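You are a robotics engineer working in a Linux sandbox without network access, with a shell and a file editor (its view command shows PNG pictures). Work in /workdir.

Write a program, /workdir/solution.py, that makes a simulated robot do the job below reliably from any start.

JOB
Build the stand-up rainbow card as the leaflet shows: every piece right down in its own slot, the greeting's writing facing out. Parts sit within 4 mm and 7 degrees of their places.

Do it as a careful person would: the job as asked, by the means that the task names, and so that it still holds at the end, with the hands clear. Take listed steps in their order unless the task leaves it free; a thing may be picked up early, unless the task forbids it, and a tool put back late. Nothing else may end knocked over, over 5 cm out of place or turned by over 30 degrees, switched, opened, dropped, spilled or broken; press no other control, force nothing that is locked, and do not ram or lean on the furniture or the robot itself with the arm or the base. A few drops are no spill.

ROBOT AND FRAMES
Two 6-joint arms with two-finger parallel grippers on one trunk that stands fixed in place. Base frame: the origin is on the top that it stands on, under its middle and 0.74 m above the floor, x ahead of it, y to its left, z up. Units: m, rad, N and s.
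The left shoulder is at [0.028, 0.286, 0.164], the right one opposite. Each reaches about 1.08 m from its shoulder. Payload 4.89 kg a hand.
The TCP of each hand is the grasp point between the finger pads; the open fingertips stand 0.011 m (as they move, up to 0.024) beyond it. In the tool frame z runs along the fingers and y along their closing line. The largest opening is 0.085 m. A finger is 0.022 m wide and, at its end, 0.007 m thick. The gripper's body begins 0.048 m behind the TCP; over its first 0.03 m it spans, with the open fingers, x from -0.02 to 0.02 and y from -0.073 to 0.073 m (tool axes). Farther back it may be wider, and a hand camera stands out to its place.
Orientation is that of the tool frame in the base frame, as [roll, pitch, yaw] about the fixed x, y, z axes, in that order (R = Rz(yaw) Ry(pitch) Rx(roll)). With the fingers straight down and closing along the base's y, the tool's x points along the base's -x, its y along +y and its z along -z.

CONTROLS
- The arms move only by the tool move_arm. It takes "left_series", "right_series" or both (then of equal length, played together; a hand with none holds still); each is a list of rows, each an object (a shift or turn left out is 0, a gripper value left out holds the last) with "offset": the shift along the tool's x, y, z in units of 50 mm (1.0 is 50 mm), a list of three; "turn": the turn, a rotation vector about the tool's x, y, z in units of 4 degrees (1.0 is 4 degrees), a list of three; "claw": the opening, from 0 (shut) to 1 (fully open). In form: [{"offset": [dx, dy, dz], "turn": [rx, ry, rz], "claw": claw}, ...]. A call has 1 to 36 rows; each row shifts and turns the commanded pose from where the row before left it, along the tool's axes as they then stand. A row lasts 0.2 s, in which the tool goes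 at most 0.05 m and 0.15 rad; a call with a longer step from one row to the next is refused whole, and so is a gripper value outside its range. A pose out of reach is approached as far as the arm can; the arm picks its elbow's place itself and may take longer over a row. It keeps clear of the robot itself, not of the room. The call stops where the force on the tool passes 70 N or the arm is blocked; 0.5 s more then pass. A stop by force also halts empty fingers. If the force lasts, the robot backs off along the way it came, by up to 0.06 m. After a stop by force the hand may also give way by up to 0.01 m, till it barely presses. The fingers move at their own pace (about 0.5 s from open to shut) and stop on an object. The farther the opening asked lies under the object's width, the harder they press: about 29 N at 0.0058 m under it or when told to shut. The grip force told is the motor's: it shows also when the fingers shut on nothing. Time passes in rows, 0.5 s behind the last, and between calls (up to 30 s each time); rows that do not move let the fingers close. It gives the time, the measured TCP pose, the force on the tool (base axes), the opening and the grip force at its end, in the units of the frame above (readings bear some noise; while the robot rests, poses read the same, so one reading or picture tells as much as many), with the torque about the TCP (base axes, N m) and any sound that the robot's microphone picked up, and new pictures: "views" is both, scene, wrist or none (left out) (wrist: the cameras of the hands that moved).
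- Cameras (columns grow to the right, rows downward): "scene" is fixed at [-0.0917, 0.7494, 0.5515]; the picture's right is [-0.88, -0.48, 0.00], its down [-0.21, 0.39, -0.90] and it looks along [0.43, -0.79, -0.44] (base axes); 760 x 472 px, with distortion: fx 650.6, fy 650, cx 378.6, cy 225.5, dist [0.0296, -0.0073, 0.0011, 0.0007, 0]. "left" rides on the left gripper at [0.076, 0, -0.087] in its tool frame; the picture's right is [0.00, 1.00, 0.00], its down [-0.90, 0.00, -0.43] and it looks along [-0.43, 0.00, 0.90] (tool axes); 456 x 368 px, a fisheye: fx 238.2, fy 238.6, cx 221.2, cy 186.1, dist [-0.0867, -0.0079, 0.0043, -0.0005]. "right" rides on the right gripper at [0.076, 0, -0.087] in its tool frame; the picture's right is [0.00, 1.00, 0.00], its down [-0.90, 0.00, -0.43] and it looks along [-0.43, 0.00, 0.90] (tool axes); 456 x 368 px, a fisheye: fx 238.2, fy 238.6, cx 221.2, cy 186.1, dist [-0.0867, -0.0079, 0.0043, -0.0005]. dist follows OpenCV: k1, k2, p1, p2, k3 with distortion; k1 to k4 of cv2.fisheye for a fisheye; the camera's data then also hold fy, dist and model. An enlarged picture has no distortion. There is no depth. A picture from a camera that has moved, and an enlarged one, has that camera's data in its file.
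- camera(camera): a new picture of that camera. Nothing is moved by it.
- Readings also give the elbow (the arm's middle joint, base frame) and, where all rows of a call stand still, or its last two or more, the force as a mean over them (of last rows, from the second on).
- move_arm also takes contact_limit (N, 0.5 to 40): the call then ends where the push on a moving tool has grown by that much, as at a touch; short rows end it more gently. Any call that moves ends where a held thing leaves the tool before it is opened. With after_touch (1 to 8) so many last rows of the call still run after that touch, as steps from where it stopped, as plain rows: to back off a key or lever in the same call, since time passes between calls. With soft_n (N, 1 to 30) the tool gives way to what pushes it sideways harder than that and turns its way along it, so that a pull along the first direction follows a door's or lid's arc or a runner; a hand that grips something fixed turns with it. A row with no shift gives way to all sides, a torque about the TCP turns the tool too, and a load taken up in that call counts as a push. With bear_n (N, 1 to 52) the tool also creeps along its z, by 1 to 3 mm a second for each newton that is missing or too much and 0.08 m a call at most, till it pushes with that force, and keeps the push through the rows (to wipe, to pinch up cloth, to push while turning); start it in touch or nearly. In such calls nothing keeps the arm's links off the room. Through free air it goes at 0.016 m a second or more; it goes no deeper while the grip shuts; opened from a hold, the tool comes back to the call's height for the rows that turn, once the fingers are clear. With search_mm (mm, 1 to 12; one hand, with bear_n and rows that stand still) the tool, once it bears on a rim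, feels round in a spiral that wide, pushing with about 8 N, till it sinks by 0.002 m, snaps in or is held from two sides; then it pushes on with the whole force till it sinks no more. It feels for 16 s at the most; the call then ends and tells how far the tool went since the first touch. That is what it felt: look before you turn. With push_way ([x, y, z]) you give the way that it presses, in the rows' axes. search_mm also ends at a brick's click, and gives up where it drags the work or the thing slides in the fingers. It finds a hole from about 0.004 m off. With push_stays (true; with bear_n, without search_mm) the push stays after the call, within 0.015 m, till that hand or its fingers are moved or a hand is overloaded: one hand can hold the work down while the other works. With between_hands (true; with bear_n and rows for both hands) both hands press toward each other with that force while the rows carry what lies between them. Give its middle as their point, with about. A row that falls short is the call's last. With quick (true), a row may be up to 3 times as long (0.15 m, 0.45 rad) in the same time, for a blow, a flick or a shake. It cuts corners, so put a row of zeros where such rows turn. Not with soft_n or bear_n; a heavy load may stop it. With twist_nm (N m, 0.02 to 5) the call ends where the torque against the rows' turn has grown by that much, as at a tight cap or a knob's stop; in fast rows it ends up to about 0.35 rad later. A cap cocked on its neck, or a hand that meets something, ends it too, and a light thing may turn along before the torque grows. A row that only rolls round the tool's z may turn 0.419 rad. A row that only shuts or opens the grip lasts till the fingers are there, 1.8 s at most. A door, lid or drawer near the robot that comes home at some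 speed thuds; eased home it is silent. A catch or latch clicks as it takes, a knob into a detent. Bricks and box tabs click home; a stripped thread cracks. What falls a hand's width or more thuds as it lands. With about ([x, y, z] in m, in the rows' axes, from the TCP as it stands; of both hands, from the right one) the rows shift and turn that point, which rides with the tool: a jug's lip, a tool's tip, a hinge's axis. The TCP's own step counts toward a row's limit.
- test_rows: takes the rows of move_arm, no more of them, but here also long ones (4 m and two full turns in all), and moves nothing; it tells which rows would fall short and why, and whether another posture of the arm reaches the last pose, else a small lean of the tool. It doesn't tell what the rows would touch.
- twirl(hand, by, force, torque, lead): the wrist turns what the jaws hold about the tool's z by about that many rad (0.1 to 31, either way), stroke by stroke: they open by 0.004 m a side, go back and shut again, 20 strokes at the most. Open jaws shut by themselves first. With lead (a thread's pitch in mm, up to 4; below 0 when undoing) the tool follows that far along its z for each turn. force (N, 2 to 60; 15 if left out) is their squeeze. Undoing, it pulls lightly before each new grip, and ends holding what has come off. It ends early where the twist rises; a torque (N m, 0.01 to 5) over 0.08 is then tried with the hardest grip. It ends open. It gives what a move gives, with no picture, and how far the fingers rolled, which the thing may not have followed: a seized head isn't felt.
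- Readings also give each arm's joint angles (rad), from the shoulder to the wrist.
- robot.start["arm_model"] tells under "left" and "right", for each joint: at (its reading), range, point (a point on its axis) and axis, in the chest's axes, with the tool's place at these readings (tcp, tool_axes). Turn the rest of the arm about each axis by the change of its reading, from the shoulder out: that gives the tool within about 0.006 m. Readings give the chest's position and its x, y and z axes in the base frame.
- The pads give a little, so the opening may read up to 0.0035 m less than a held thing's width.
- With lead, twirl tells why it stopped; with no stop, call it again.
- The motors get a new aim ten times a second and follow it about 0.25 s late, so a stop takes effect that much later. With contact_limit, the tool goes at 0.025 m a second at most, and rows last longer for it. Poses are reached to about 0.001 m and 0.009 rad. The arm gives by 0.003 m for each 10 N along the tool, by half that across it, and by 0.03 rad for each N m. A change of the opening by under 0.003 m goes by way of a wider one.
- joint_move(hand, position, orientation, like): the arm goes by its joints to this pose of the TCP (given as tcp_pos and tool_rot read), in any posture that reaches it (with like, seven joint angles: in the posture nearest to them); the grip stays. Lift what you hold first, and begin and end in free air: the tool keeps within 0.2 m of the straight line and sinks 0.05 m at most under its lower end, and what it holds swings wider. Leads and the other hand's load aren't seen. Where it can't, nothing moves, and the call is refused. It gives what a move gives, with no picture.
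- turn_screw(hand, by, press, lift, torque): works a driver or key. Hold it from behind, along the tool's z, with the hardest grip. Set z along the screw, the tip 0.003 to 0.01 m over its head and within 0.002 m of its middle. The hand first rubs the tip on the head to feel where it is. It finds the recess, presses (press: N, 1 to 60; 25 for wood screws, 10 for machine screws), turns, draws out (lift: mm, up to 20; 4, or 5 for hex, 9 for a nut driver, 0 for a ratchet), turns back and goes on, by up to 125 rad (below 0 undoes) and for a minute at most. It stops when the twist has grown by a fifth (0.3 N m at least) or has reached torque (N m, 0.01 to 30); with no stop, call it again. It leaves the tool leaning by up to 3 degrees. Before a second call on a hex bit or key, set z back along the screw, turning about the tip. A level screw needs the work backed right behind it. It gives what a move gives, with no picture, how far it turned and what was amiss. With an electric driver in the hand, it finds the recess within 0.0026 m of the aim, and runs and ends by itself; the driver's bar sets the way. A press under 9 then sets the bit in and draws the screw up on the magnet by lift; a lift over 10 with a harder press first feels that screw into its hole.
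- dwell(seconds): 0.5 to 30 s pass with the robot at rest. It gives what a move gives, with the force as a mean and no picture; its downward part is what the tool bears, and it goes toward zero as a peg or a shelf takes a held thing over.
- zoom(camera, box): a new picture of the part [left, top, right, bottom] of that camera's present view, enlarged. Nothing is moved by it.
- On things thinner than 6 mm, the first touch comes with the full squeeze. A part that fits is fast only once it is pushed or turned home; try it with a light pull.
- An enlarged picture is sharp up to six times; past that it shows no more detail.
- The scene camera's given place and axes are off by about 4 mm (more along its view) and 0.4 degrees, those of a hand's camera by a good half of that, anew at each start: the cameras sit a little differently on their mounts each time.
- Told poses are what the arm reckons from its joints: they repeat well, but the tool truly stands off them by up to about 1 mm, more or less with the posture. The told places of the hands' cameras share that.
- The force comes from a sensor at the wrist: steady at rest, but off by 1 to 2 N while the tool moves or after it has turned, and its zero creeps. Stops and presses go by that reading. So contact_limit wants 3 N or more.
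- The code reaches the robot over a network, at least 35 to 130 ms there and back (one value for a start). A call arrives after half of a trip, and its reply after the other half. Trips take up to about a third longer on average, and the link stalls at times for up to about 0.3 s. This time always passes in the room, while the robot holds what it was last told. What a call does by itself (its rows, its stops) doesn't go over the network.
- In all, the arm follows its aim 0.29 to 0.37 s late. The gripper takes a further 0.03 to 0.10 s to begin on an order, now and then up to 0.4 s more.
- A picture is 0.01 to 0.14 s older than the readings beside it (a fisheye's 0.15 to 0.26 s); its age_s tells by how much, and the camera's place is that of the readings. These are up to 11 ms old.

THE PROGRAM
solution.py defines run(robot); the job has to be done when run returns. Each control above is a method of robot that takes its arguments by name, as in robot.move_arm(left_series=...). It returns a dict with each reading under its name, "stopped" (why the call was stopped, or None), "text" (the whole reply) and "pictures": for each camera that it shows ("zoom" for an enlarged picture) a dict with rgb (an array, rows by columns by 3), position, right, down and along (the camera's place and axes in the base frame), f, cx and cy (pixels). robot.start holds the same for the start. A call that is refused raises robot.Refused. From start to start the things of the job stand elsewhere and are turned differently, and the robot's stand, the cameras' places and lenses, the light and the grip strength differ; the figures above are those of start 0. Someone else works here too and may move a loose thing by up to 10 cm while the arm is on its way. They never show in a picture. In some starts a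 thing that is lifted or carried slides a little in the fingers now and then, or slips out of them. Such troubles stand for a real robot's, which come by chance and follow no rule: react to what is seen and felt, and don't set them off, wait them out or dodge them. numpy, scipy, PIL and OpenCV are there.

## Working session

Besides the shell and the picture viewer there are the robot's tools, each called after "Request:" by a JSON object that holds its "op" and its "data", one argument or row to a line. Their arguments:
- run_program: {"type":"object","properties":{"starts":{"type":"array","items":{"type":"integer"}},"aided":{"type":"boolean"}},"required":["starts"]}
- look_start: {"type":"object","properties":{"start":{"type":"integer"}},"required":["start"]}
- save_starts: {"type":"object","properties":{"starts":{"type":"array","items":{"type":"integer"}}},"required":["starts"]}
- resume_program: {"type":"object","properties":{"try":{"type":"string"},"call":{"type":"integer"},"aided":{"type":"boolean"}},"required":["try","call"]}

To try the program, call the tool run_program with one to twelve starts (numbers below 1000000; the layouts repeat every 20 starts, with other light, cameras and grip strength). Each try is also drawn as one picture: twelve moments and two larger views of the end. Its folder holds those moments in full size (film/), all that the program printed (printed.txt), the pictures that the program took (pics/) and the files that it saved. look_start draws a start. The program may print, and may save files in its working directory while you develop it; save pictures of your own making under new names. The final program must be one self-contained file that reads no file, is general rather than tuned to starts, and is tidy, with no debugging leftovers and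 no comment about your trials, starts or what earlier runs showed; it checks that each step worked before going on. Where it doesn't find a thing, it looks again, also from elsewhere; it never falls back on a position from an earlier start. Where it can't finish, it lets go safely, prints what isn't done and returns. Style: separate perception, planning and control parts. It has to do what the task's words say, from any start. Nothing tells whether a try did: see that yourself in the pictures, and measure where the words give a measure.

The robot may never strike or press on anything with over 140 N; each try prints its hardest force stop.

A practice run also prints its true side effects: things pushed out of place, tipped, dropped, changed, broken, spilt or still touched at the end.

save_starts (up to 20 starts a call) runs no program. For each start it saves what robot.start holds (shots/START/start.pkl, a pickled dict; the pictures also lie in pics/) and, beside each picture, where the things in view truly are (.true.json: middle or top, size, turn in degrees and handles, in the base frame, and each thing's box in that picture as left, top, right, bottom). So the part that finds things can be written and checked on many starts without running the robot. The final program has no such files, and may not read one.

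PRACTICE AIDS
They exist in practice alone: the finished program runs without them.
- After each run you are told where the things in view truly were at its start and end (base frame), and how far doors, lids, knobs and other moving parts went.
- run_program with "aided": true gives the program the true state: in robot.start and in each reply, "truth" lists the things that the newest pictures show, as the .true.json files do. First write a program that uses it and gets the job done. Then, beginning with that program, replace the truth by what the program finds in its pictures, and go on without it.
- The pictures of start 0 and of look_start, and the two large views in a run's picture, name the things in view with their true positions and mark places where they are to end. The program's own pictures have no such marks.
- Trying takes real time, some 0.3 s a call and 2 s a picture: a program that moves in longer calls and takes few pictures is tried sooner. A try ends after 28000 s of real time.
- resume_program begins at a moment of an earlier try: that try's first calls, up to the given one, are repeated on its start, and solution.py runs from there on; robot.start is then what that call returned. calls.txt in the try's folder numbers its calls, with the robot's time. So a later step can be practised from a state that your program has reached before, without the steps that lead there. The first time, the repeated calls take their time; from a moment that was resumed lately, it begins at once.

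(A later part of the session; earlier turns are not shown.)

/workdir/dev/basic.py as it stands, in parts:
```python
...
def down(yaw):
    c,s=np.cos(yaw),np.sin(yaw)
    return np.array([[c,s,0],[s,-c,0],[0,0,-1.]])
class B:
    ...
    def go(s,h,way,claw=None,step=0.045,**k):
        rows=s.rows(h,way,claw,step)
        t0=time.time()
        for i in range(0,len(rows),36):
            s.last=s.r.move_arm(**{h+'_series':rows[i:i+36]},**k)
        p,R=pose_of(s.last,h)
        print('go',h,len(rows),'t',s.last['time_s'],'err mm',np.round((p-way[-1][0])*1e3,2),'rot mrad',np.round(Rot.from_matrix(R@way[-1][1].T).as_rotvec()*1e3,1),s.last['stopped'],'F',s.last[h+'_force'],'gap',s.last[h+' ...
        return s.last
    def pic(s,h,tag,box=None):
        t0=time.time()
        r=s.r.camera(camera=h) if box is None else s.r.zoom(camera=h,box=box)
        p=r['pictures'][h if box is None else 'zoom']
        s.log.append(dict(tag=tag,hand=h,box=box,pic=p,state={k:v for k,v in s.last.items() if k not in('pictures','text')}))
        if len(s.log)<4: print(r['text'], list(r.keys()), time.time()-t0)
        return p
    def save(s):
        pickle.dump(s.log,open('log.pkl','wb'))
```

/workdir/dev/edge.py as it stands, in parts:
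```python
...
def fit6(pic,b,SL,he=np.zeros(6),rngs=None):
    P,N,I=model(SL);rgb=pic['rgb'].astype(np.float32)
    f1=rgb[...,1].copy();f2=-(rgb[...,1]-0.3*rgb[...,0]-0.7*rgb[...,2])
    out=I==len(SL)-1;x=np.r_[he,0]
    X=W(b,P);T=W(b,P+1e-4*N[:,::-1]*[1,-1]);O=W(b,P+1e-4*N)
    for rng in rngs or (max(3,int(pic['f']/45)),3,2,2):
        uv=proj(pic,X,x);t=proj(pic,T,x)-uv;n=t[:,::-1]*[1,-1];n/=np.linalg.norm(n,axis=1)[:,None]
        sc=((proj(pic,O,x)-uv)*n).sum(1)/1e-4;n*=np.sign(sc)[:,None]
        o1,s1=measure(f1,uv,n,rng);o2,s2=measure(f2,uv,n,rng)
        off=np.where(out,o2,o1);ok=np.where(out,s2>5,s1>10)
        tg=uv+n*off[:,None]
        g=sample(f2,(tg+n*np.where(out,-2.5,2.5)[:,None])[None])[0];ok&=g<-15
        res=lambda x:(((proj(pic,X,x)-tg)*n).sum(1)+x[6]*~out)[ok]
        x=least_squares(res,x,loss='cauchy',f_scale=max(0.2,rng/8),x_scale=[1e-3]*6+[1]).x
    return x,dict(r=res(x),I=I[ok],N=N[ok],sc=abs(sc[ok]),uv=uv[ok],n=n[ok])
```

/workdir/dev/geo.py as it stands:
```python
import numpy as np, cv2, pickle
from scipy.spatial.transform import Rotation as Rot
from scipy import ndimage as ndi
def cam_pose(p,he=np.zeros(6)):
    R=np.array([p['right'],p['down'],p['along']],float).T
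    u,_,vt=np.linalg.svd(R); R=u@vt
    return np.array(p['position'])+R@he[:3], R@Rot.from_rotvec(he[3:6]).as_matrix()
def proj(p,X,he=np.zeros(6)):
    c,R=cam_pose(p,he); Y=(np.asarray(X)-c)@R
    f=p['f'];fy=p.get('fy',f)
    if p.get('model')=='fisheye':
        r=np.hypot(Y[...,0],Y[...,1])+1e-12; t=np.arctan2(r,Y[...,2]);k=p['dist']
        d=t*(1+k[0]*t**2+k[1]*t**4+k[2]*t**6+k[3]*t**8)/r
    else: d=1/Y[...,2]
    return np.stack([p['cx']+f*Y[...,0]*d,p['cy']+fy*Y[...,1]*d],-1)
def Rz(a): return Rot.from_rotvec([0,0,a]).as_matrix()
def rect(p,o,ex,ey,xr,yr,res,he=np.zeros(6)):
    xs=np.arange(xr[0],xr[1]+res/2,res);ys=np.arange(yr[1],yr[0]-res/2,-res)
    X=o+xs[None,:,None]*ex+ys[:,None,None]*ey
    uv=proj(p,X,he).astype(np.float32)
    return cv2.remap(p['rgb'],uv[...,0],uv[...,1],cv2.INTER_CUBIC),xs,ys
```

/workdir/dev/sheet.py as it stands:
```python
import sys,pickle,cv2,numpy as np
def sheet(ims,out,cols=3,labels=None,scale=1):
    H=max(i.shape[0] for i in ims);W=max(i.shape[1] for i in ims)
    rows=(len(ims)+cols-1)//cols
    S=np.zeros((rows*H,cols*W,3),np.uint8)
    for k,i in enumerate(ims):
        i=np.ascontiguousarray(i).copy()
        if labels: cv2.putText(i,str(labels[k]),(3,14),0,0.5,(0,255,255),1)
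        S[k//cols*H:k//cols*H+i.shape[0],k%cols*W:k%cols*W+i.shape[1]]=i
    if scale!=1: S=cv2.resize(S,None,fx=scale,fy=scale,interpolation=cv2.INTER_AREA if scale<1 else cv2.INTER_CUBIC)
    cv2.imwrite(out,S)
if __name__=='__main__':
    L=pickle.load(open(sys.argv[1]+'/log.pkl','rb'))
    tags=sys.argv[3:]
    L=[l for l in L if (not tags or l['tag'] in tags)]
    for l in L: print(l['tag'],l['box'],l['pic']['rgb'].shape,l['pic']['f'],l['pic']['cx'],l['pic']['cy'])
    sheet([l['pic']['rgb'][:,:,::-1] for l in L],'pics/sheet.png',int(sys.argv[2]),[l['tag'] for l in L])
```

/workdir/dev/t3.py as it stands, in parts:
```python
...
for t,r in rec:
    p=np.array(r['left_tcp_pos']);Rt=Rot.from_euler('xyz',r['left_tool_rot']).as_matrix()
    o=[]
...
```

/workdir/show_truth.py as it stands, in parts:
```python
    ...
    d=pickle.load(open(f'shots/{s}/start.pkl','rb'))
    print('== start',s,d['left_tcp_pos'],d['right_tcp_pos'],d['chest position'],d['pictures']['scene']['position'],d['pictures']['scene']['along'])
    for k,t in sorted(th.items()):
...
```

```bash
cd /workdir; cat > dev/t5.py <<'E'
from edge import *
import glob
L=pickle.load(open(sorted(glob.glob('runs/*'))[-1]+'/log.pkl','rb'))
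SL=np.array([[0,60,172.4,4.8]]+[[x,45,20.4,4.8] for x in(-68,-8,50,83)]+[[0,30-13*i,186.4-24*i,4.8] for i in range(6)]+[[69,-49,36.4,4.8],[-69,-49,36.4,4.8],[0,-63,62.4,4.8],[0,0,210,145]])*1e-3
b=np.array([0.303,0.061,np.radians(-34)])
R0=Rz(np.radians(146))@np.diag([1,-1,-1.]);p0=np.array([.303,.061,.09])-.03*R0[:,0]
Rtc=Rot.from_euler('xyz',[-25.5,0,90],degrees=True).as_matrix();tc=np.array([.076,0,-.0879])
for l in L:
    if l['tag']=='open':break
    x,d=fit6(l['pic'],b,SL);o=[]
    s=l['state']
    o+=[np.round(R0.T@(s['left_tcp_pos']-p0)*1e3,1)]
    for he in(np.zeros(6),x):
        c,R=cam_pose(l['pic'],he);Rt=R@Rtc.T
        o+=[np.round(R0.T@(c-Rt@tc+Rt[:,2]*.07-p0)*1e3-[0,0,70],2),np.round(Rot.from_matrix(R0.T@Rt).as_rotvec()*1e3,1)]
    print(l['tag'].ljust(7),*o,np.round(np.median(abs(d['r'])),3))
E
python3 dev/t5.py;python3 dev/sheet.py $(ls -d runs/*|tail -1) 3 open wide0 wide1 narrow0 narrow1
```

```text
go      [ 0.7 -0.3  0.6] [ 0.33 -0.84  0.67] [ 1.1 -1.7 -0.1] [ 1.84 -1.14 -0.86] [ 0.4 -1.9  6.4] 0.165
dwell   [0.6 0.  0.7] [ 0.2  -0.58  0.74] [ 1.5 -2.1 -0.7] [ 1.64 -0.71 -0.66] [ 3.4 -4.   5. ] 0.154
dwell   [0.6 0.  0.7] [ 0.21 -0.58  0.74] [ 1.5 -2.1 -0.7] [ 1.42 -0.28 -1.1 ] [ 3.3 -4.6  3.8] 0.115
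dwell   [0.6 0.  0.7] [ 0.21 -0.58  0.74] [ 1.5 -2.1 -0.7] [ 1.72 -0.68 -0.56] [ 2.6 -0.6  4.7] 0.182
dwell   [0.6 0.  0.7] [ 0.2  -0.58  0.74] [ 1.5 -2.1 -0.7] [ 1.72 -0.74 -0.7 ] [ 2.6 -3.8  4.8] 0.066
y0.3    [-0.3  0.4  0.5] [-0.81 -0.09  0.65] [ 1.1 -2.  -0.4] [ 0.76 -0.18 -0.6 ] [ 2.7 -3.8  4.9] 0.16
y0.3    [-0.3  0.4  0.5] [-0.82 -0.09  0.64] [ 1.1 -2.1 -0.3] [ 0.77 -0.19 -0.62] [ 2.9 -3.9  4.8] 0.157
y0.3    [0.  1.5 0.7] [-0.16  0.8   0.53] [ 1.7 -2.2 -0.2] [ 1.28  0.68 -0.61] [ 3.4 -3.9  4.7] 0.151
y0.3    [0.  1.5 0.8] [-0.16  0.8   0.53] [ 1.7 -2.2 -0.1] [ 1.28  0.68 -0.59] [ 3.8 -3.7  4.7] 0.157
y0.3    [0.  1.5 0.8] [-0.15  0.8   0.54] [ 1.7 -2.1 -0.2] [ 1.29  0.67 -0.6 ] [ 3.6 -3.9  4.8] 0.152
y0.3    [0.  1.5 0.8] [-0.16  0.8   0.53] [ 1.7 -2.2 -0.1] [ 1.29  0.67 -0.58] [ 3.6 -3.8  4.8] 0.158
y0.3    [0.  3.  0.6] [-0.47  2.28  0.81] [ 1.3 -2.4 -0.6] [ 0.94  2.05 -0.57] [ 3.  -3.9  4.9] 0.164
y0.3    [-0.   2.9  0.6] [-0.47  2.28  0.81] [ 1.3 -2.4 -0.6] [ 0.94  2.05 -0.58] [ 3.1 -4.1  4.9] 0.158
y-0.3   [-0.   2.9  0.6] [-0.47  2.28  0.82] [ 1.3 -2.4 -0.6] [ 0.95  2.05 -0.57] [ 3.  -4.3  4.8] 0.161
y-0.3   [0.  3.  0.6] [-0.46  2.28  0.82] [ 1.3 -2.4 -0.6] [ 0.96  2.05 -0.55] [ 3. -4.  5.] 0.163
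y-0.3   [-0.   1.3  0.7] [-0.03  0.66  0.64] [ 1.3 -2.  -0.1] [ 1.27  0.67 -0.53] [ 3.7 -3.9  4.8] 0.159
y-0.3   [-0.   1.4  0.7] [-0.03  0.66  0.64] [ 1.3 -2.  -0.1] [ 1.27  0.69 -0.56] [ 3.8 -3.9  4.8] 0.16
y-0.3   [0.1 1.4 0.7] [-0.03  0.66  0.64] [ 1.3 -2.1 -0.1] [ 1.27  0.69 -0.55] [ 3.7 -3.9  4.8] 0.156
y-0.3   [-0.   1.4  0.7] [-0.03  0.66  0.64] [ 1.3 -2.1 -0.1] [ 1.27  0.69 -0.56] [ 3.7 -3.8  4.8] 0.152
y-0.3   [-0.5  0.6  0.5] [-0.76 -0.22  0.96] [ 1.1 -1.9 -0.5] [ 0.72 -0.2  -0.49] [ 2.7 -3.8  4.9] 0.15
y-0.3   [-0.5  0.6  0.5] [-0.77 -0.22  0.95] [ 1.1 -1.9 -0.5] [ 0.73 -0.19 -0.49] [ 2.7 -3.7  4.9] 0.153
rz0.1   [-0.5  0.6  0.5] [-0.77 -0.22  0.95] [ 1.1 -2.  -0.5] [ 0.72 -0.19 -0.49] [ 2.8 -3.8  4.9] 0.161
rz0.1   [-0.5  0.6  0.5] [-0.77 -0.22  0.95] [ 1.1 -2.  -0.5] [ 0.71 -0.19 -0.51] [ 2.7 -3.9  4.9] 0.16
rz0.1   [-0.5  0.6  0.5] [-0.77 -0.22  0.95] [ 1.1 -1.9 -0.5] [ 0.72 -0.19 -0.5 ] [ 2.8 -3.8  4.8] 0.155
rz0.1   [-0.5  0.6  0.6] [-0.8  -0.13  0.83] [ 1.  -2.2  8.1] [ 0.7  -0.19 -0.48] [ 3.7 -3.6 13.7] 0.155
rz0.1   [-0.5  0.6  0.6] [-0.8  -0.13  0.83] [ 1.  -2.2  8.1] [ 0.71 -0.19 -0.5 ] [ 3.5 -3.8 13.6] 0.144
rz0.1   [-0.5  0.6  0.6] [-0.8  -0.12  0.83] [ 0.9 -2.2  8.1] [ 0.72 -0.18 -0.49] [ 3.6 -3.8 13.6] 0.144
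rz-0.1  [-0.5  0.6  0.6] [-0.8  -0.13  0.83] [ 1.  -2.2  8.1] [ 0.71 -0.19 -0.49] [ 3.4 -3.8 13.7] 0.15
rz-0.1  [-0.5  0.6  0.6] [-0.8  -0.13  0.83] [ 1.  -2.2  8.1] [ 0.71 -0.19 -0.49] [ 3.6 -3.9 13.6] 0.14
rz-0.1  [-0.5  0.6  0.6] [-0.8  -0.13  0.83] [ 0.9 -2.2  8.1] [ 0.71 -0.18 -0.49] [ 3.6 -3.8 13.7] 0.152
rz-0.1  [-0.5  0.6  0.6] [-0.8  -0.13  0.83] [ 1.  -2.2  8.1] [ 0.72 -0.18 -0.49] [ 3.8 -3.9 13.7] 0.148
rx0.1   [-0.5  0.6  0.6] [-0.8  -0.13  0.83] [ 1.  -2.2  8.1] [ 0.72 -0.2  -0.5 ] [ 3.5 -3.8 13.7] 0.151
rx0.1   [-0.5  0.6  0.6] [-0.8  -0.13  0.83] [ 1.  -2.2  8.1] [ 0.72 -0.19 -0.48] [ 3.5 -3.8 13.6] 0.146
rx0.1   [-0.5  0.6  0.6] [-0.8  -0.13  0.83] [ 1.  -2.2  8.1] [ 0.72 -0.19 -0.48] [ 3.5 -3.8 13.6] 0.148
rx0.1   [-0.5  0.6  0.6] [-0.8  -0.13  0.83] [ 1.  -2.2  8.1] [ 0.71 -0.19 -0.49] [ 3.3 -4.  13.7] 0.149
rx0.1   [0.2 0.4 0.9] [ 0.29 -1.09  0.97] [11.2 -0.2  0.5] [ 1.62 -0.97 -0.37] [13.4 -1.6  5.6] 0.155
rx0.1   [0.2 0.3 0.9] [ 0.29 -1.12  0.98] [11.3 -0.2  0.6] [ 1.59 -1.04 -0.4 ] [13.  -1.5  5.7] 0.159
rx-0.1  [0.2 0.3 0.9] [ 0.29 -1.12  0.98] [11.3 -0.2  0.6] [ 1.59 -1.03 -0.41] [12.9 -1.4  5.6] 0.151
rx-0.1  [0.2 0.3 0.8] [ 0.29 -1.12  0.88] [11.3 -0.2  0.6] [ 1.6  -1.03 -0.43] [13.2 -1.8  5.7] 0.151
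rx-0.1  [0.2 0.3 0.8] [ 0.29 -1.12  0.98] [11.3 -0.2  0.6] [ 1.59 -1.03 -0.43] [13.2 -1.7  5.6] 0.152
rx-0.1  [ 0.2  0.2 -0.1] [ 0.51 -0.56 -0.03] [3.5 4.9 0.4] [ 1.9  -0.65 -1.39] [7.1 4.2 5.8] 0.172
open [100, 150, 342, 340] (456, 456, 3) 302.6 228.4 109.2
wide0 [107, 40, 335, 224] (456, 456, 3) 339.7 228.3 343.3
wide1 [107, 40, 335, 224] (456, 456, 3) 339.7 228.3 343.3
narrow0 [107, 40, 335, 224] (456, 456, 3) 339.7 228.3 343.3
narrow1 [107, 40, 335, 224] (456, 456, 3) 339.7 228.3 343.3
open [100, 150, 342, 340] (456, 456, 3) 302.6 228.4 109.2
```

View /workdir/pics/sheet.png

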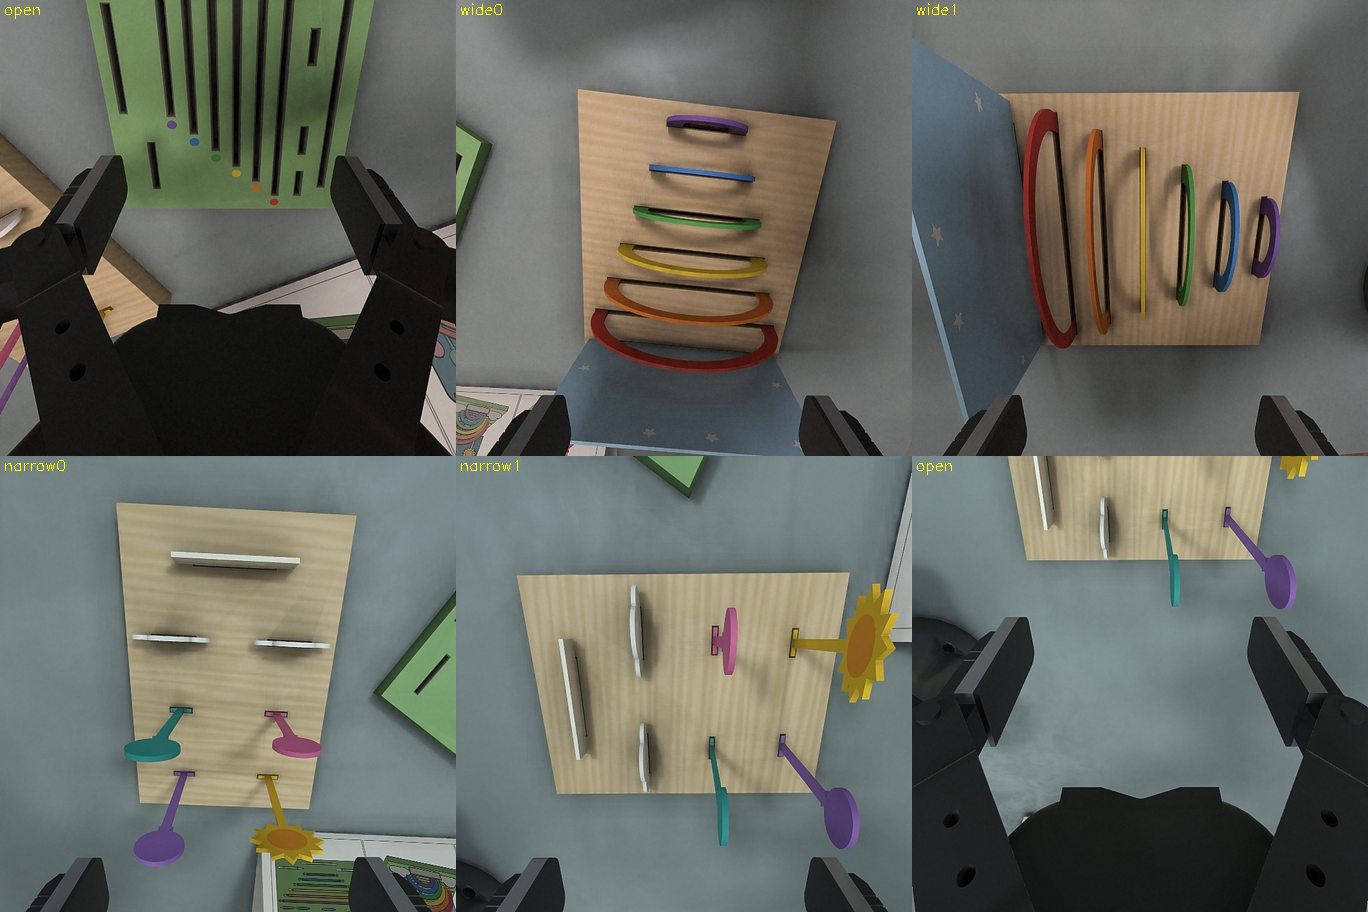

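```bash
cd /workdir; cat > dev/t6.py <<'E'
from edge import *
from sheet import sheet
L=pickle.load(open('runs/006_start6/log.pkl','rb'))
SL=np.array([[0,60,172.4,4.8]]+[[x,45,20.4,4.8] for x in(-68,-8,50,83)]+[[0,30-13*i,186.4-24*i,4.8] for i in range(6)]+[[69,-49,36.4,4.8],[-69,-49,36.4,4.8],[0,-63,62.4,4.8],[0,0,210,145]])*1e-3
b=np.array([0.303,0.061,np.radians(-34)]);ims=[]
for l in (L[1],L[4]):
    x,d=fit6(l['pic'],b,SL);print(x[6])
    im=cv2.resize(l['pic']['rgb'][:,:,::-1],None,fx=2,fy=2,interpolation=cv2.INTER_NEAREST)
    for uv,n,r in zip(d['uv'],d['n'],d['r']):
        a=(uv+.5)*2;cv2.line(im,tuple(a.astype(int).tolist()),tuple((a-n*np.clip(r,-1,1)*20).astype(int).tolist()),(0,0,255),1)
    ims.append(im[100:800,100:800])
print(L[1]['pic']['rgb'][200,180:250,1])
print(L[1]['pic']['rgb'][300,180:250,1])
sheet(ims,'pics/sheet.png',2)
E
python3 dev/t6.py
```

```text
0.26920100734600017
0.7607852114779508
[ 21  19  24  69  84 136 139 138 140 139 137 138 139 138 136 136 135 133 133 135 135 139 120  61  57  45  20  27  43  41  43  39  43  63  69 131 131 134 132 133 133 132 133 134 130 129 131 130 130
 129 127 132 118  62  49  33  39  38  39  40  41  25  46  63  75 134 132 132 133 128]
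[ 55  45  37  18  13  11  16  16  29  58  91 122 117 119 119 121 118 116 116 115 112 111 108 107 102 102  65  41  39  21  11  10  11  10   7  50  54 106 105 106 104 105 105 102 101  99  99  97  98
  97  91  92  71  42  36  10  10  12  14  10  20  45  45  72 101  94  96  99 101  99]
```

View /workdir/pics/sheet.png

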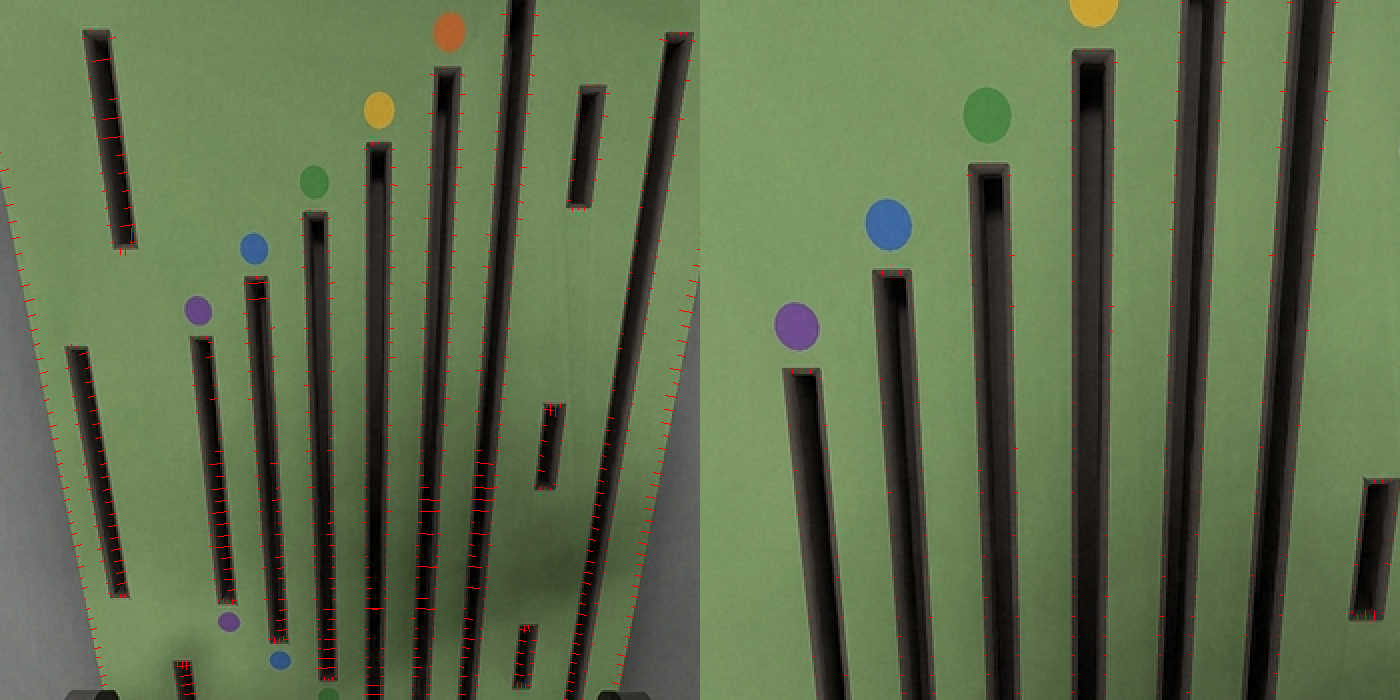

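```bash
cd /workdir; sed -i 's/f1=rgb\[...,1\].copy();f2=-(rgb\[...,1\]-0.3\*rgb\[...,0\]-0.7\*rgb\[...,2\])/f2=-(rgb[...,1]-0.5*rgb[...,0]-0.5*rgb[...,2]);f1=-f2/; s/s1>10/s1>5/' dev/edge.py
cat > dev/t4.py <<'E'
from edge import *
L=[l for l in pickle.load(open('runs/004_start6/log.pkl','rb')) if l['tag'][0]=='b' or l['tag'] in('low','low3')]+pickle.load(open('runs/006_start6/log.pkl','rb'))[1:5]
for l in L:
    if l['box']: l['pic']['cx']-=.5;l['pic']['cy']-=.5
b=np.array([0.303,0.061,np.radians(-34)])
S=SL.copy()
for it in range(4):
    acc=[]
    for l in L:
        x,d=fit6(l['pic'],b,S)
        if it==3: print(l['tag'].ljust(10),np.round(x[:6]*1e3,2),round(x[6],2),len(d['r']),np.round(np.median(abs(d['r'])),3))
        if l['box']: acc.append(np.c_[d['I'],d['N'],-(d['r']-x[6]*(d['I']<14))/d['sc']])
    A=np.vstack(acc)
    for i in range(len(S)-1):
        e=[np.median(A[(A[:,0]==i)&(A[:,1]==n[0])&(A[:,2]==n[1]),3]) for n in((1,0),(-1,0),(0,1),(0,-1))]
        S[i]+=[(e[0]-e[1])/2,(e[2]-e[3])/2,e[0]+e[1],e[2]+e[3]]
    e=[np.median(A[(A[:,0]==14)&(A[:,1]==n[0])&(A[:,2]==n[1]),3]) for n in((1,0),(-1,0),(0,1),(0,-1))]
    S[:-1,0]-=(e[0]-e[1])/2;S[:-1,1]-=(e[2]-e[3])/2
print(np.round(S*1e3,2).tolist(),np.round(np.array(e)*1e3,2))
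E
python3 dev/t4.py; cat > dev/t7.py <<'E'
import json,glob,numpy as np
np.set_printoptions(suppress=True,linewidth=200)
acc={}
for s in range(20):
    th={}
    for f in glob.glob(f'shots/{s}/pics/*.true.json'):
        for t in json.load(open(f))['things']: th[(t['name'],tuple(t['centre']))]=t
    T=list(th.values())
    for t in T:
        if not any(k in t['name'] for k in('arch','paper','banner','sky','base','leaflet')): print(s,t['name'],t['centre'],t['size'],t['yaw'])
    for ref,keys in(('purple rainbow arch',('arch','sky')),('greeting banner',('paper',))):
        r=[t for t in T if t['name']==ref][0];a=np.radians(r['yaw']);R=np.array([[np.cos(a),np.sin(a)],[-np.sin(a),np.cos(a)]])
        for t in T:
            if any(k in t['name'] for k in keys):
                d=R@(np.array(t['centre'][:2])-r['centre'][:2])
                acc.setdefault(t['name']+(str(d[0]>0) if 'cloud' in t['name'] else ''),[]).append(d)
for k,v in acc.items(): print(k,len(v),np.round(np.mean(v,0)*1e3,1),np.round(np.std(v,0)*1e3,1))
E
python3 dev/t7.py
```

```text
b0_0.2     [ 1.71 -0.06 -1.83  1.07 -2.93  2.98] -0.05 1057 0.108
b0_0.2_z2  [ 0.22 -0.62 -1.85  1.25 -2.99  5.11] -0.01 1068 0.064
b0_0.1     [ 0.49 -0.44 -1.94 -0.76 -3.75  3.12] -0.09 1043 0.113
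b0_0.1_z2  [-0.03 -0.84 -2.03 -0.16 -4.49  4.29] 0.01 1014 0.073
b1_0.2     [ 1.04  0.83 -2.31  0.68 -2.27  2.72] -0.03 1062 0.109
b1_0.2_z2  [-0.16  0.06 -1.99  1.56 -1.42  3.09] -0.04 1072 0.074
b1_0.1     [ 0.24  0.1  -1.7  -0.57  0.67  5.36] -0.08 1071 0.107
b1_0.1_z2  [-0.3  -0.39 -1.66  0.88 -0.75  5.16] -0.0 1061 0.076
b2_0.2     [-0.08 -0.58 -1.74 -3.92  1.71  3.19] -0.09 1064 0.101
b2_0.2_z2  [-0.63 -0.78 -1.66 -1.69  0.68  4.91] -0.0 1018 0.068
b2_0.1     [-0.18 -0.46 -1.84 -3.95  2.36  5.89] -0.09 1054 0.104
b2_0.1_z2  [-0.54 -0.79 -1.8  -2.35  0.51  6.39] -0.0 1017 0.071
low        [ 1.15 -0.86 -1.7  -0.36 -2.76  3.13] -0.05 975 0.121
low3       [ 0.65 -0.81 -2.2  -0.46 -3.67  3.89] 0.03 175 0.078
dwell      [ 0.5  -0.98 -2.11 -0.52 -4.72  4.21] 0.02 952 0.073
dwell      [ 1.09 -0.82 -2.22 -2.66 -4.42  2.91] -0.06 1043 0.112
dwell      [ 0.36 -1.02 -2.13 -0.83 -3.92  4.54] 0.0 926 0.068
dwell      [ 0.42 -1.07 -2.13 -1.28 -3.97  4.53] 0.04 533 0.066
[[0.02, 60.1, 172.92, 5.21], [-68.08, 45.07, 20.75, 5.24], [-8.01, 45.08, 20.74, 5.23], [50.06, 45.09, 20.69, 5.2], [83.06, 45.11, 20.71, 5.22], [-0.07, 30.06, 186.78, 5.26], [-0.02, 17.05, 162.85, 5.25], [-0.01, 4.04, 138.84, 5.24], [0.03, -8.98, 114.97, 5.24], [-0.03, -21.99, 90.65, 5.25], [-0.02, -35.01, 66.65, 5.25], [69.09, -49.02, 36.78, 5.22], [-69.08, -49.04, 36.8, 5.25], [0.0, -63.06, 62.82, 5.25], [0.0, 0.0, 210.0, 145.0]] [-0.02 -0.01 -0.01 -0.02]
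purple rainbow arch 20 [0. 0.] [0. 0.]
blue rainbow arch 20 [ 0. 34.] [0.4 0.3]
green rainbow arch 20 [-0. 68.] [0.4 0.3]
yellow rainbow arch 20 [ -0.  102.1] [0.5 0.3]
orange rainbow arch 20 [ -0.1 136. ] [0.6 0.3]
red rainbow arch 20 [ -0.1 170. ] [0.8 0.3]
sky panel 20 [ -0.1 202.8] [0.8 0.3]
paper cloudFalse 20 [-47.  52.] [0.2 0.4]
paper cloudTrue 20 [47.  52.1] [0.4 0.4]
pink paper balloon 20 [-42.2 108.7] [0.4 0.4]
teal paper balloon 20 [ 41.9 107.5] [0.5 0.5]
purple paper balloon 20 [ 39.6 167.3] [0.7 0.5]
paper sun 20 [-40.3 167.3] [0.6 0.4]
```

```bash
cd /workdir; cat dev/basic.py > solution.py; cat >> solution.py <<'E'
def run(robot):
    b=B(robot)
    try:
        T={t['name']:t for t in robot.start['truth']}
        P=robot.start['pictures']['scene']
        def pr(X):
            Y=(np.array(X)-P['position'])@np.array([P['right'],P['down'],P['along']]).T
            return Y[...,:2]/Y[...,2:]*P['f']+[P['cx'],P['cy']]
        def shot(tag,c,r):
            u=pr(c);d=r*P['f']/np.linalg.norm(c-P['position'])
            b.pic('scene',tag,[int(max(0,u[0]-d*1.6)),int(max(0,u[1]-d)),int(min(760,u[0]+d*1.6)),int(min(472,u[1]+d))])
        shot('leaf',np.array(T['rainbow card leaflet']['centre'])+[-0.06,-0.1,-0.07],0.06)
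        if abs(T['slotted card base']['yaw']+41)>0.5: return
        h='right'
        # the left camera looks at the right hand from the front
        z=np.array([0,-np.cos(0.45),-np.sin(0.45)]);y=np.array([1.,0,0]);x=np.cross(y,z)
        b.go('left',[((0.45,0.2,0.4),down(np.radians(90)))])
        b.go('left',[((0.40,0.02,0.36),np.array([x,y,z]).T)])
        for n in ['greeting banner','pink paper balloon','paper sun']:
            t=T[n];c=np.array(t['centre'][:2]+[t['foot_top_z'][1]+0.024-0.012]);R=down(np.radians(t['yaw']+180))
            hi=np.r_[c[:2],0.4]
            b.go(h,[(hi,R),(c+[0,0,0.03],R)],claw=0.16);b.last=robot.dwell(seconds=0.5)
            b.go(h,[(c,R)],step=0.005,contact_limit=4)
            b.last=robot.move_arm(right_series=[{'claw':0.0},{}]);print(b.last['right_finger_gap'],b.last['right_finger_force'],b.last['right_force'])
            b.go(h,[(c+[0,0,0.03],R)],step=0.005)
            b.go(h,[(hi,R),((0.40,-0.15,0.36),down(np.pi))]);b.last=robot.dwell(seconds=0.5)
            b.pic(h,n,[107,20,335,248]);b.pic('left',n+'L',[145,110,297,262]);b.pic('left',n+'F')
            b.go(h,[((0.15,-0.12-0.03*len(b.log)/3,0.36),down(np.radians(90)))],step=0.045)
            b.last=robot.move_arm(right_series=[{'claw':0.16},{}])
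    finally:
        b.save()
E
sed -i "s/^        print('go'.*/        if s.last['stopped'] or np.linalg.norm(p-way[-1][0])>0.003: print(h,p,s.last['stopped'])/; /if len(s.log)<4/d" solution.py dev/basic.py
```

```text
(no output)
```

Request:
{"op": "run_program", "data": {
  "starts": [13,17,103],
  "aided": true
}}

```text
start 13: the program ran to its end; ended at 63 s after 39 calls; force stops 0; side effects: none; picture: runs/007_start13/film.png
truly, at the start (base frame, m): slotted card base middle [0.242, 0.069, 0.01], turned -41.0 degrees; greeting banner middle [0.27, -0.196, 0.024], turned -88.0 degrees; paper cloud middle [0.32, -0.147, 0.03], turned -88.0 degrees; paper cloud middle [0.323, -0.241, 0.03], turned -88.0 degrees; purple rainbow arch middle [0.245, 0.314, 0.034], turned -89.0 degrees; blue rainbow arch middle [0.279, 0.314, 0.04], turned -89.0 degrees; green rainbow arch middle [0.313, 0.315, 0.046], turned -89.0 degrees; yellow rainbow arch middle [0.347, 0.315, 0.052], turned -89.0 degrees; orange rainbow arch middle [0.381, 0.316, 0.058], turned -89.0 degrees; red rainbow arch middle [0.415, 0.316, 0.064], turned -89.0 degrees; pink paper balloon middle [0.377, -0.15, 0.071], turned -88.0 degrees; teal paper balloon middle [0.379, -0.234, 0.083], turned -88.0 degrees; purple paper balloon middle [0.438, -0.229, 0.086], turned -88.0 degrees; paper sun middle [0.435, -0.15, 0.083], turned -88.0 degrees; sky panel middle [0.448, 0.317, 0.09], turned -89.0 degrees; rainbow card leaflet middle [0.591, 0.03, 0.133], turned -90.0 degrees
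truly, at the end (base frame, m): slotted card base middle [0.242, 0.069, 0.01], turned -41.0 degrees; greeting banner middle [0.172, -0.16, 0.002], turned -90.0 degrees; paper cloud middle [0.32, -0.147, 0.03], turned -88.0 degrees; paper cloud middle [0.324, -0.241, 0.03], turned -88.0 degrees; purple rainbow arch middle [0.245, 0.314, 0.034], turned -89.0 degrees; blue rainbow arch middle [0.279, 0.314, 0.04], turned -89.0 degrees; green rainbow arch middle [0.313, 0.315, 0.046], turned -89.0 degrees; yellow rainbow arch middle [0.347, 0.315, 0.052], turned -89.0 degrees; orange rainbow arch middle [0.381, 0.316, 0.058], turned -89.0 degrees; red rainbow arch middle [0.415, 0.316, 0.064], turned -89.0 degrees; pink paper balloon middle [0.212, -0.194, 0.016], turned -95.0 degrees; teal paper balloon middle [0.379, -0.234, 0.083], turned -88.0 degrees; purple paper balloon middle [0.438, -0.23, 0.086], turned -88.0 degrees; paper sun middle [0.15, -0.219, 0.079], turned -90.0 degrees; sky panel middle [0.448, 0.317, 0.09], turned -89.0 degrees; rainbow card leaflet middle [0.591, 0.03, 0.133], turned -90.0 degrees
0.0027 19.5 [-1.1, -0.5, 1.1]
0.0032 19.1 [0.3, 0.2, -0.3]
0.0027 19.4 [-0.3, 0.0, 0.2]

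start 17: the program ran to its end; ended at 0 s after 1 calls; force stops 0; side effects: none; picture: runs/007_start17/film.png
truly, at the start (base frame, m): slotted card base middle [0.204, -0.005, 0.01], turned 81.0 degrees; greeting banner middle [0.26, -0.252, 0.024], turned -90.0 degrees; paper cloud middle [0.312, -0.205, 0.03], turned -90.0 degrees; paper cloud middle [0.312, -0.299, 0.03], turned -90.0 degrees; purple rainbow arch middle [0.238, 0.263, 0.034], turned -87.0 degrees; blue rainbow arch middle [0.272, 0.265, 0.04], turned -87.0 degrees; green rainbow arch middle [0.306, 0.267, 0.046], turned -87.0 degrees; yellow rainbow arch middle [0.34, 0.268, 0.052], turned -87.0 degrees; orange rainbow arch middle [0.374, 0.27, 0.058], turned -87.0 degrees; red rainbow arch middle [0.408, 0.272, 0.064], turned -87.0 degrees; pink paper balloon middle [0.368, -0.21, 0.071], turned -90.0 degrees; teal paper balloon middle [0.367, -0.294, 0.083], turned -90.0 degrees; purple paper balloon middle [0.427, -0.292, 0.086], turned -90.0 degrees; paper sun middle [0.427, -0.212, 0.083], turned -90.0 degrees; sky panel middle [0.44, 0.274, 0.09], turned -87.0 degrees; rainbow card leaflet middle [0.589, -0.055, 0.133], turned -86.0 degrees
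truly, at the end (base frame, m): slotted card base middle [0.204, -0.005, 0.01], turned 81.0 degrees; greeting banner middle [0.26, -0.252, 0.024], turned -90.0 degrees; paper cloud middle [0.312, -0.205, 0.03], turned -90.0 degrees; paper cloud middle [0.312, -0.299, 0.03], turned -90.0 degrees; purple rainbow arch middle [0.238, 0.263, 0.034], turned -87.0 degrees; blue rainbow arch middle [0.272, 0.265, 0.04], turned -87.0 degrees; green rainbow arch middle [0.306, 0.267, 0.046], turned -87.0 degrees; yellow rainbow arch middle [0.34, 0.268, 0.052], turned -87.0 degrees; orange rainbow arch middle [0.374, 0.27, 0.058], turned -87.0 degrees; red rainbow arch middle [0.408, 0.272, 0.064], turned -87.0 degrees; pink paper balloon middle [0.368, -0.21, 0.071], turned -90.0 degrees; teal paper balloon middle [0.367, -0.294, 0.083], turned -90.0 degrees; purple paper balloon middle [0.427, -0.292, 0.086], turned -90.0 degrees; paper sun middle [0.427, -0.212, 0.083], turned -90.0 degrees; sky panel middle [0.44, 0.274, 0.09], turned -87.0 degrees; rainbow card leaflet middle [0.589, -0.055, 0.133], turned -86.0 degrees

start 103: the program ran to its end; ended at 0 s after 1 calls; force stops 0; side effects: none; picture: runs/007_start103/film.png
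truly, at the start (base frame, m): slotted card base middle [0.195, 0.027, 0.01], turned 72.0 degrees; greeting banner middle [0.206, -0.204, 0.024], turned -93.0 degrees; paper cloud middle [0.261, -0.16, 0.03], turned -93.0 degrees; paper cloud middle [0.256, -0.253, 0.03], turned -93.0 degrees; purple rainbow arch middle [0.188, 0.335, 0.034], turned -95.0 degrees; blue rainbow arch middle [0.222, 0.332, 0.04], turned -95.0 degrees; green rainbow arch middle [0.256, 0.329, 0.046], turned -95.0 degrees; yellow rainbow arch middle [0.29, 0.326, 0.052], turned -95.0 degrees; orange rainbow arch middle [0.324, 0.323, 0.058], turned -95.0 degrees; red rainbow arch middle [0.358, 0.32, 0.064], turned -95.0 degrees; pink paper balloon middle [0.317, -0.167, 0.071], turned -93.0 degrees; teal paper balloon middle [0.311, -0.251, 0.083], turned -93.0 degrees; purple paper balloon middle [0.371, -0.253, 0.086], turned -93.0 degrees; paper sun middle [0.376, -0.173, 0.083], turned -93.0 degrees; sky panel middle [0.39, 0.317, 0.09], turned -95.0 degrees; rainbow card leaflet middle [0.54, 0.074, 0.133], turned -89.0 degrees
truly, at the end (base frame, m): slotted card base middle [0.195, 0.027, 0.01], turned 72.0 degrees; greeting banner middle [0.206, -0.204, 0.024], turned -93.0 degrees; paper cloud middle [0.261, -0.16, 0.03], turned -93.0 degrees; paper cloud middle [0.256, -0.253, 0.03], turned -93.0 degrees; purple rainbow arch middle [0.188, 0.335, 0.034], turned -95.0 degrees; blue rainbow arch middle [0.222, 0.332, 0.04], turned -95.0 degrees; green rainbow arch middle [0.256, 0.329, 0.046], turned -95.0 degrees; yellow rainbow arch middle [0.29, 0.326, 0.052], turned -95.0 degrees; orange rainbow arch middle [0.324, 0.323, 0.058], turned -95.0 degrees; red rainbow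 arch middle [0.358, 0.32, 0.064], turned -95.0 degrees; pink paper balloon middle [0.317, -0.167, 0.071], turned -93.0 degrees; teal paper balloon middle [0.311, -0.251, 0.083], turned -93.0 degrees; purple paper balloon middle [0.371, -0.253, 0.086], turned -93.0 degrees; paper sun middle [0.376, -0.173, 0.083], turned -93.0 degrees; sky panel middle [0.39, 0.317, 0.09], turned -95.0 degrees; rainbow card leaflet middle [0.54, 0.074, 0.133], turned -89.0 degrees
```

```bash
cd /workdir; python3 - <<'E'
import sys,glob,pickle;sys.path.insert(0,'dev')
from sheet import *
ims=[];lab=[]
for d in sorted(glob.glob('runs/*'))[-3:]:
    for l in pickle.load(open(d+'/log.pkl','rb')):
        im=l['pic']['rgb'][:,:,::-1]
        if im.shape[1]>456: im=cv2.resize(im,None,fx=.6,fy=.6,interpolation=cv2.INTER_AREA)
        ims.append(im);lab.append(l['tag'])
ims=ims[1:]+ims[:1];lab=lab[1:]+lab[:1]
sheet(ims,'pics/sheet.png',3,lab)
E
```

```text
(no output)
```

View /workdir/pics/sheet.png

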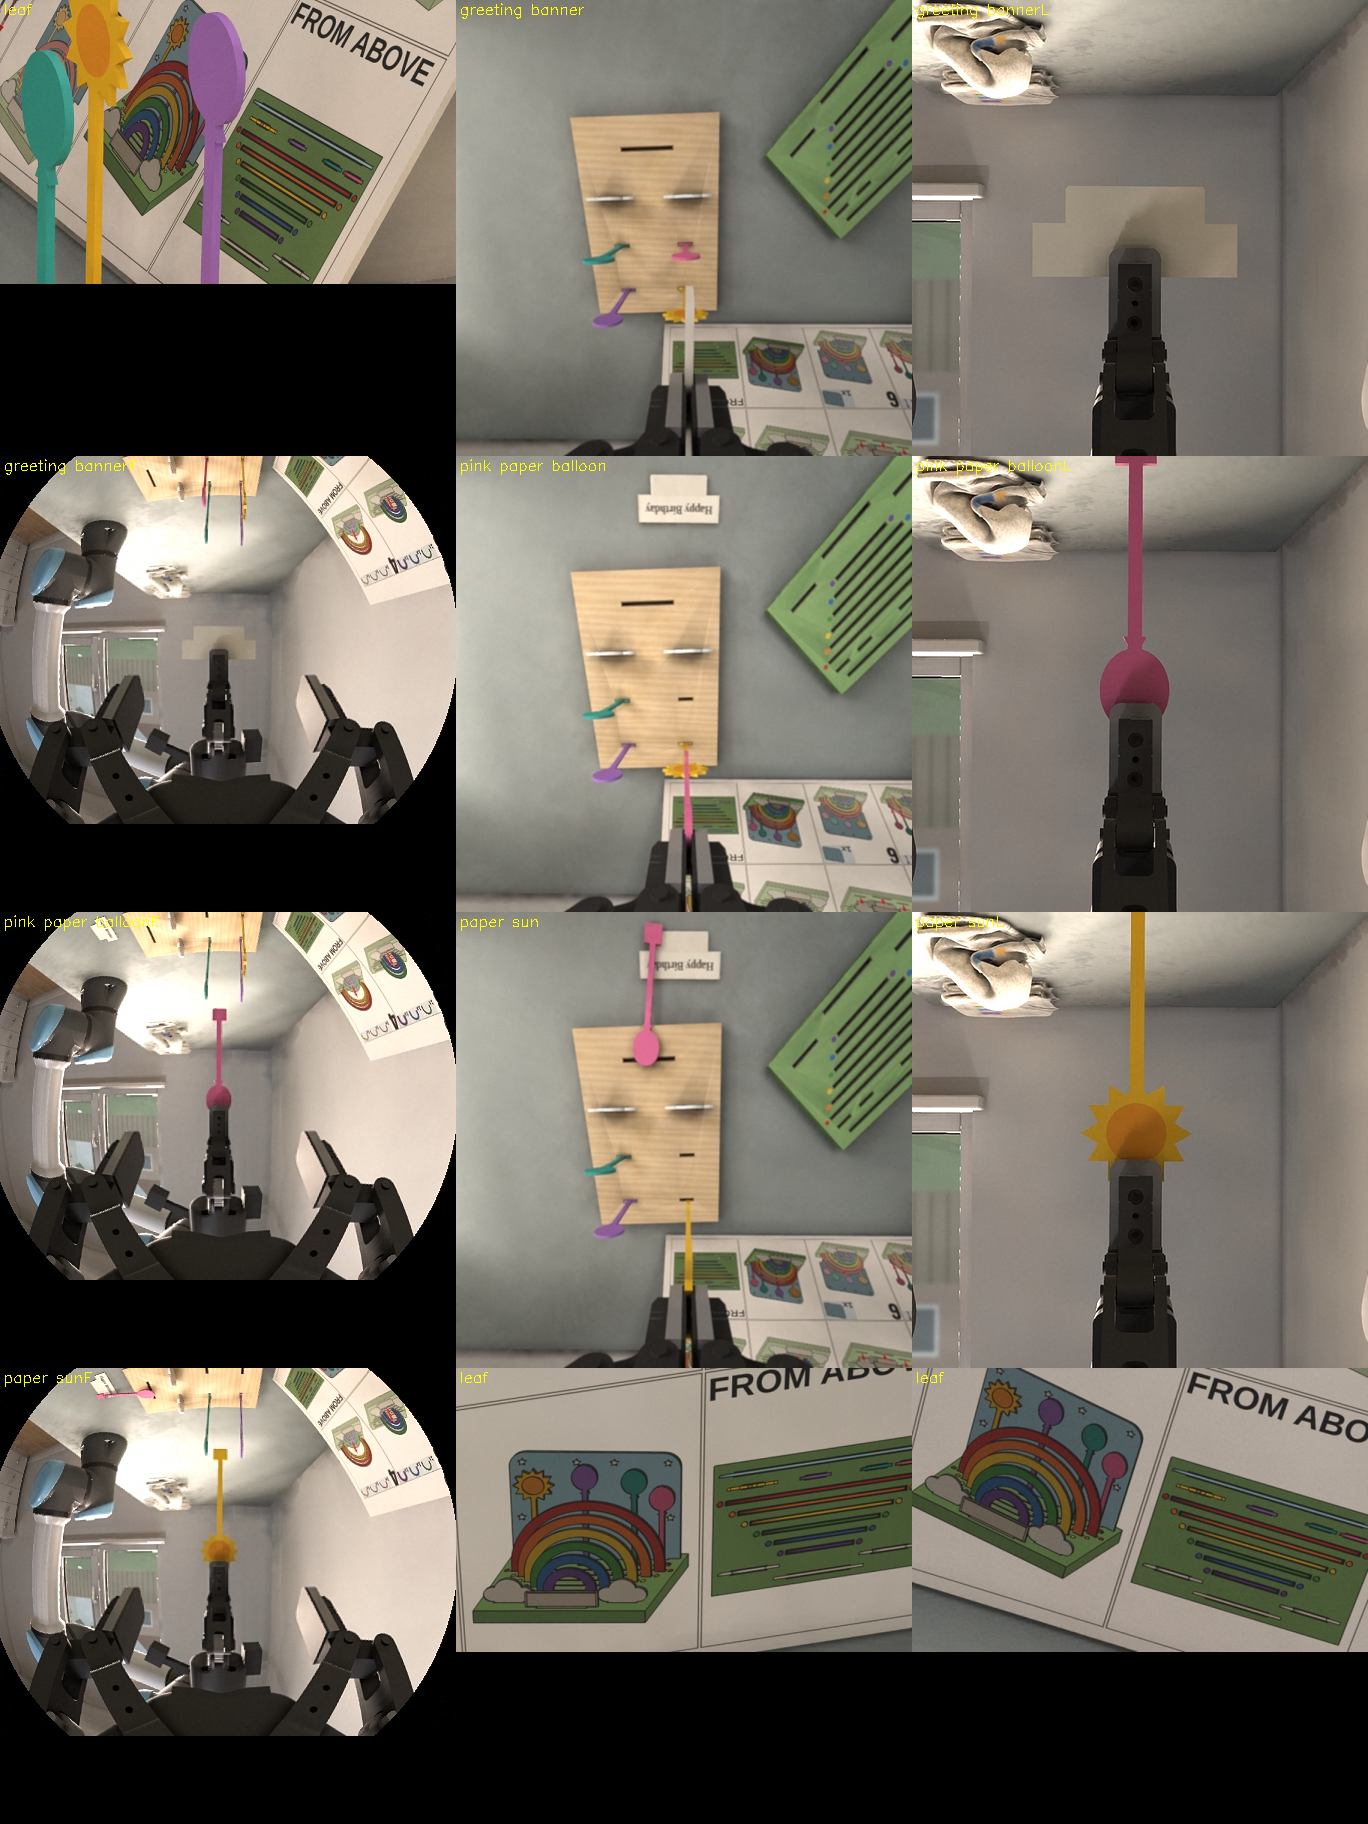

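```bash
cd /workdir; cat > dev/t8.py <<'E'
from edge import *
from sheet import sheet
def grid(p,o,ex,ey,xr,yr,res,step,gain=1):
    im,xs,ys=rect(p,np.array(o,float),np.array(ex,float),np.array(ey,float),xr,yr,res);im=np.ascontiguousarray((255*(im[:,:,::-1]/255.)**(1/gain)).astype(np.uint8));ov=im.copy()
    for v in np.arange(-300,300,step):
        i=int(round((v/1e3-xs[0])/res));j=int(round((ys[0]-v/1e3)/res))
        cv2.line(ov,(i,0),(i,2000),(255,255,0),1);cv2.line(ov,(0,j),(2000,j),(255,255,0),1)
    im=cv2.addWeighted(im,.75,ov,.25,0)
    for v in np.arange(-300,300,step*2):
        i=int(round((v/1e3-xs[0])/res));j=int(round((ys[0]-v/1e3)/res))
        cv2.putText(im,str(v),(i,10),0,.35,(0,255,255));cv2.putText(im,str(v),(0,j),0,.35,(0,255,255))
    return im
if __name__=='__main__':
    L={l['tag']:l for l in pickle.load(open('runs/007_start13/log.pkl','rb'))}
    ims=[]
    l=L['greeting bannerF'];ims.append(grid(l['pic'],l['state']['right_tcp_pos'],[-1,0,0],[0,0,1],(-.1,.14),(-.06,.18),0.0005,10,2))
    for n,h in(('greeting banner',.039),('pink paper balloon',.133),('paper sun',.157)):
        l=L[n+'L'];ims.append(grid(l['pic'],np.array(l['state']['right_tcp_pos'])-[0,0,.012+h],[-1,0,0],[0,0,1],(-.048,.048),(h-.08,h+.016),0.0002,5))
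    L={l['tag']:l for l in pickle.load(open('runs/004_start6/log.pkl','rb'))}
    l=L['claw0'];R=Rot.from_euler('xyz',l['state']['left_tool_rot']).as_matrix()
    ims.append(grid(l['pic'],l['state']['left_tcp_pos']+R[:,0]*.012,R[:,1],-R[:,2],(-.072,.072),(-.04,.104),0.0003,10,2.5))
    import json
    p=json.load(open('shots/8/pics/000_scene.json'));p['rgb']=cv2.imread('shots/8/pics/000_scene.png')[:,:,::-1]
    im=cv2.imread('runs/003_start6/l1.png');ims.append(cv2.resize(im[50:146,510:606],None,fx=5,fy=5,interpolation=cv2.INTER_CUBIC))
    sheet(ims,'pics/sheet.png',3)
E
python3 dev/t8.py
```

```text
(no output)
```

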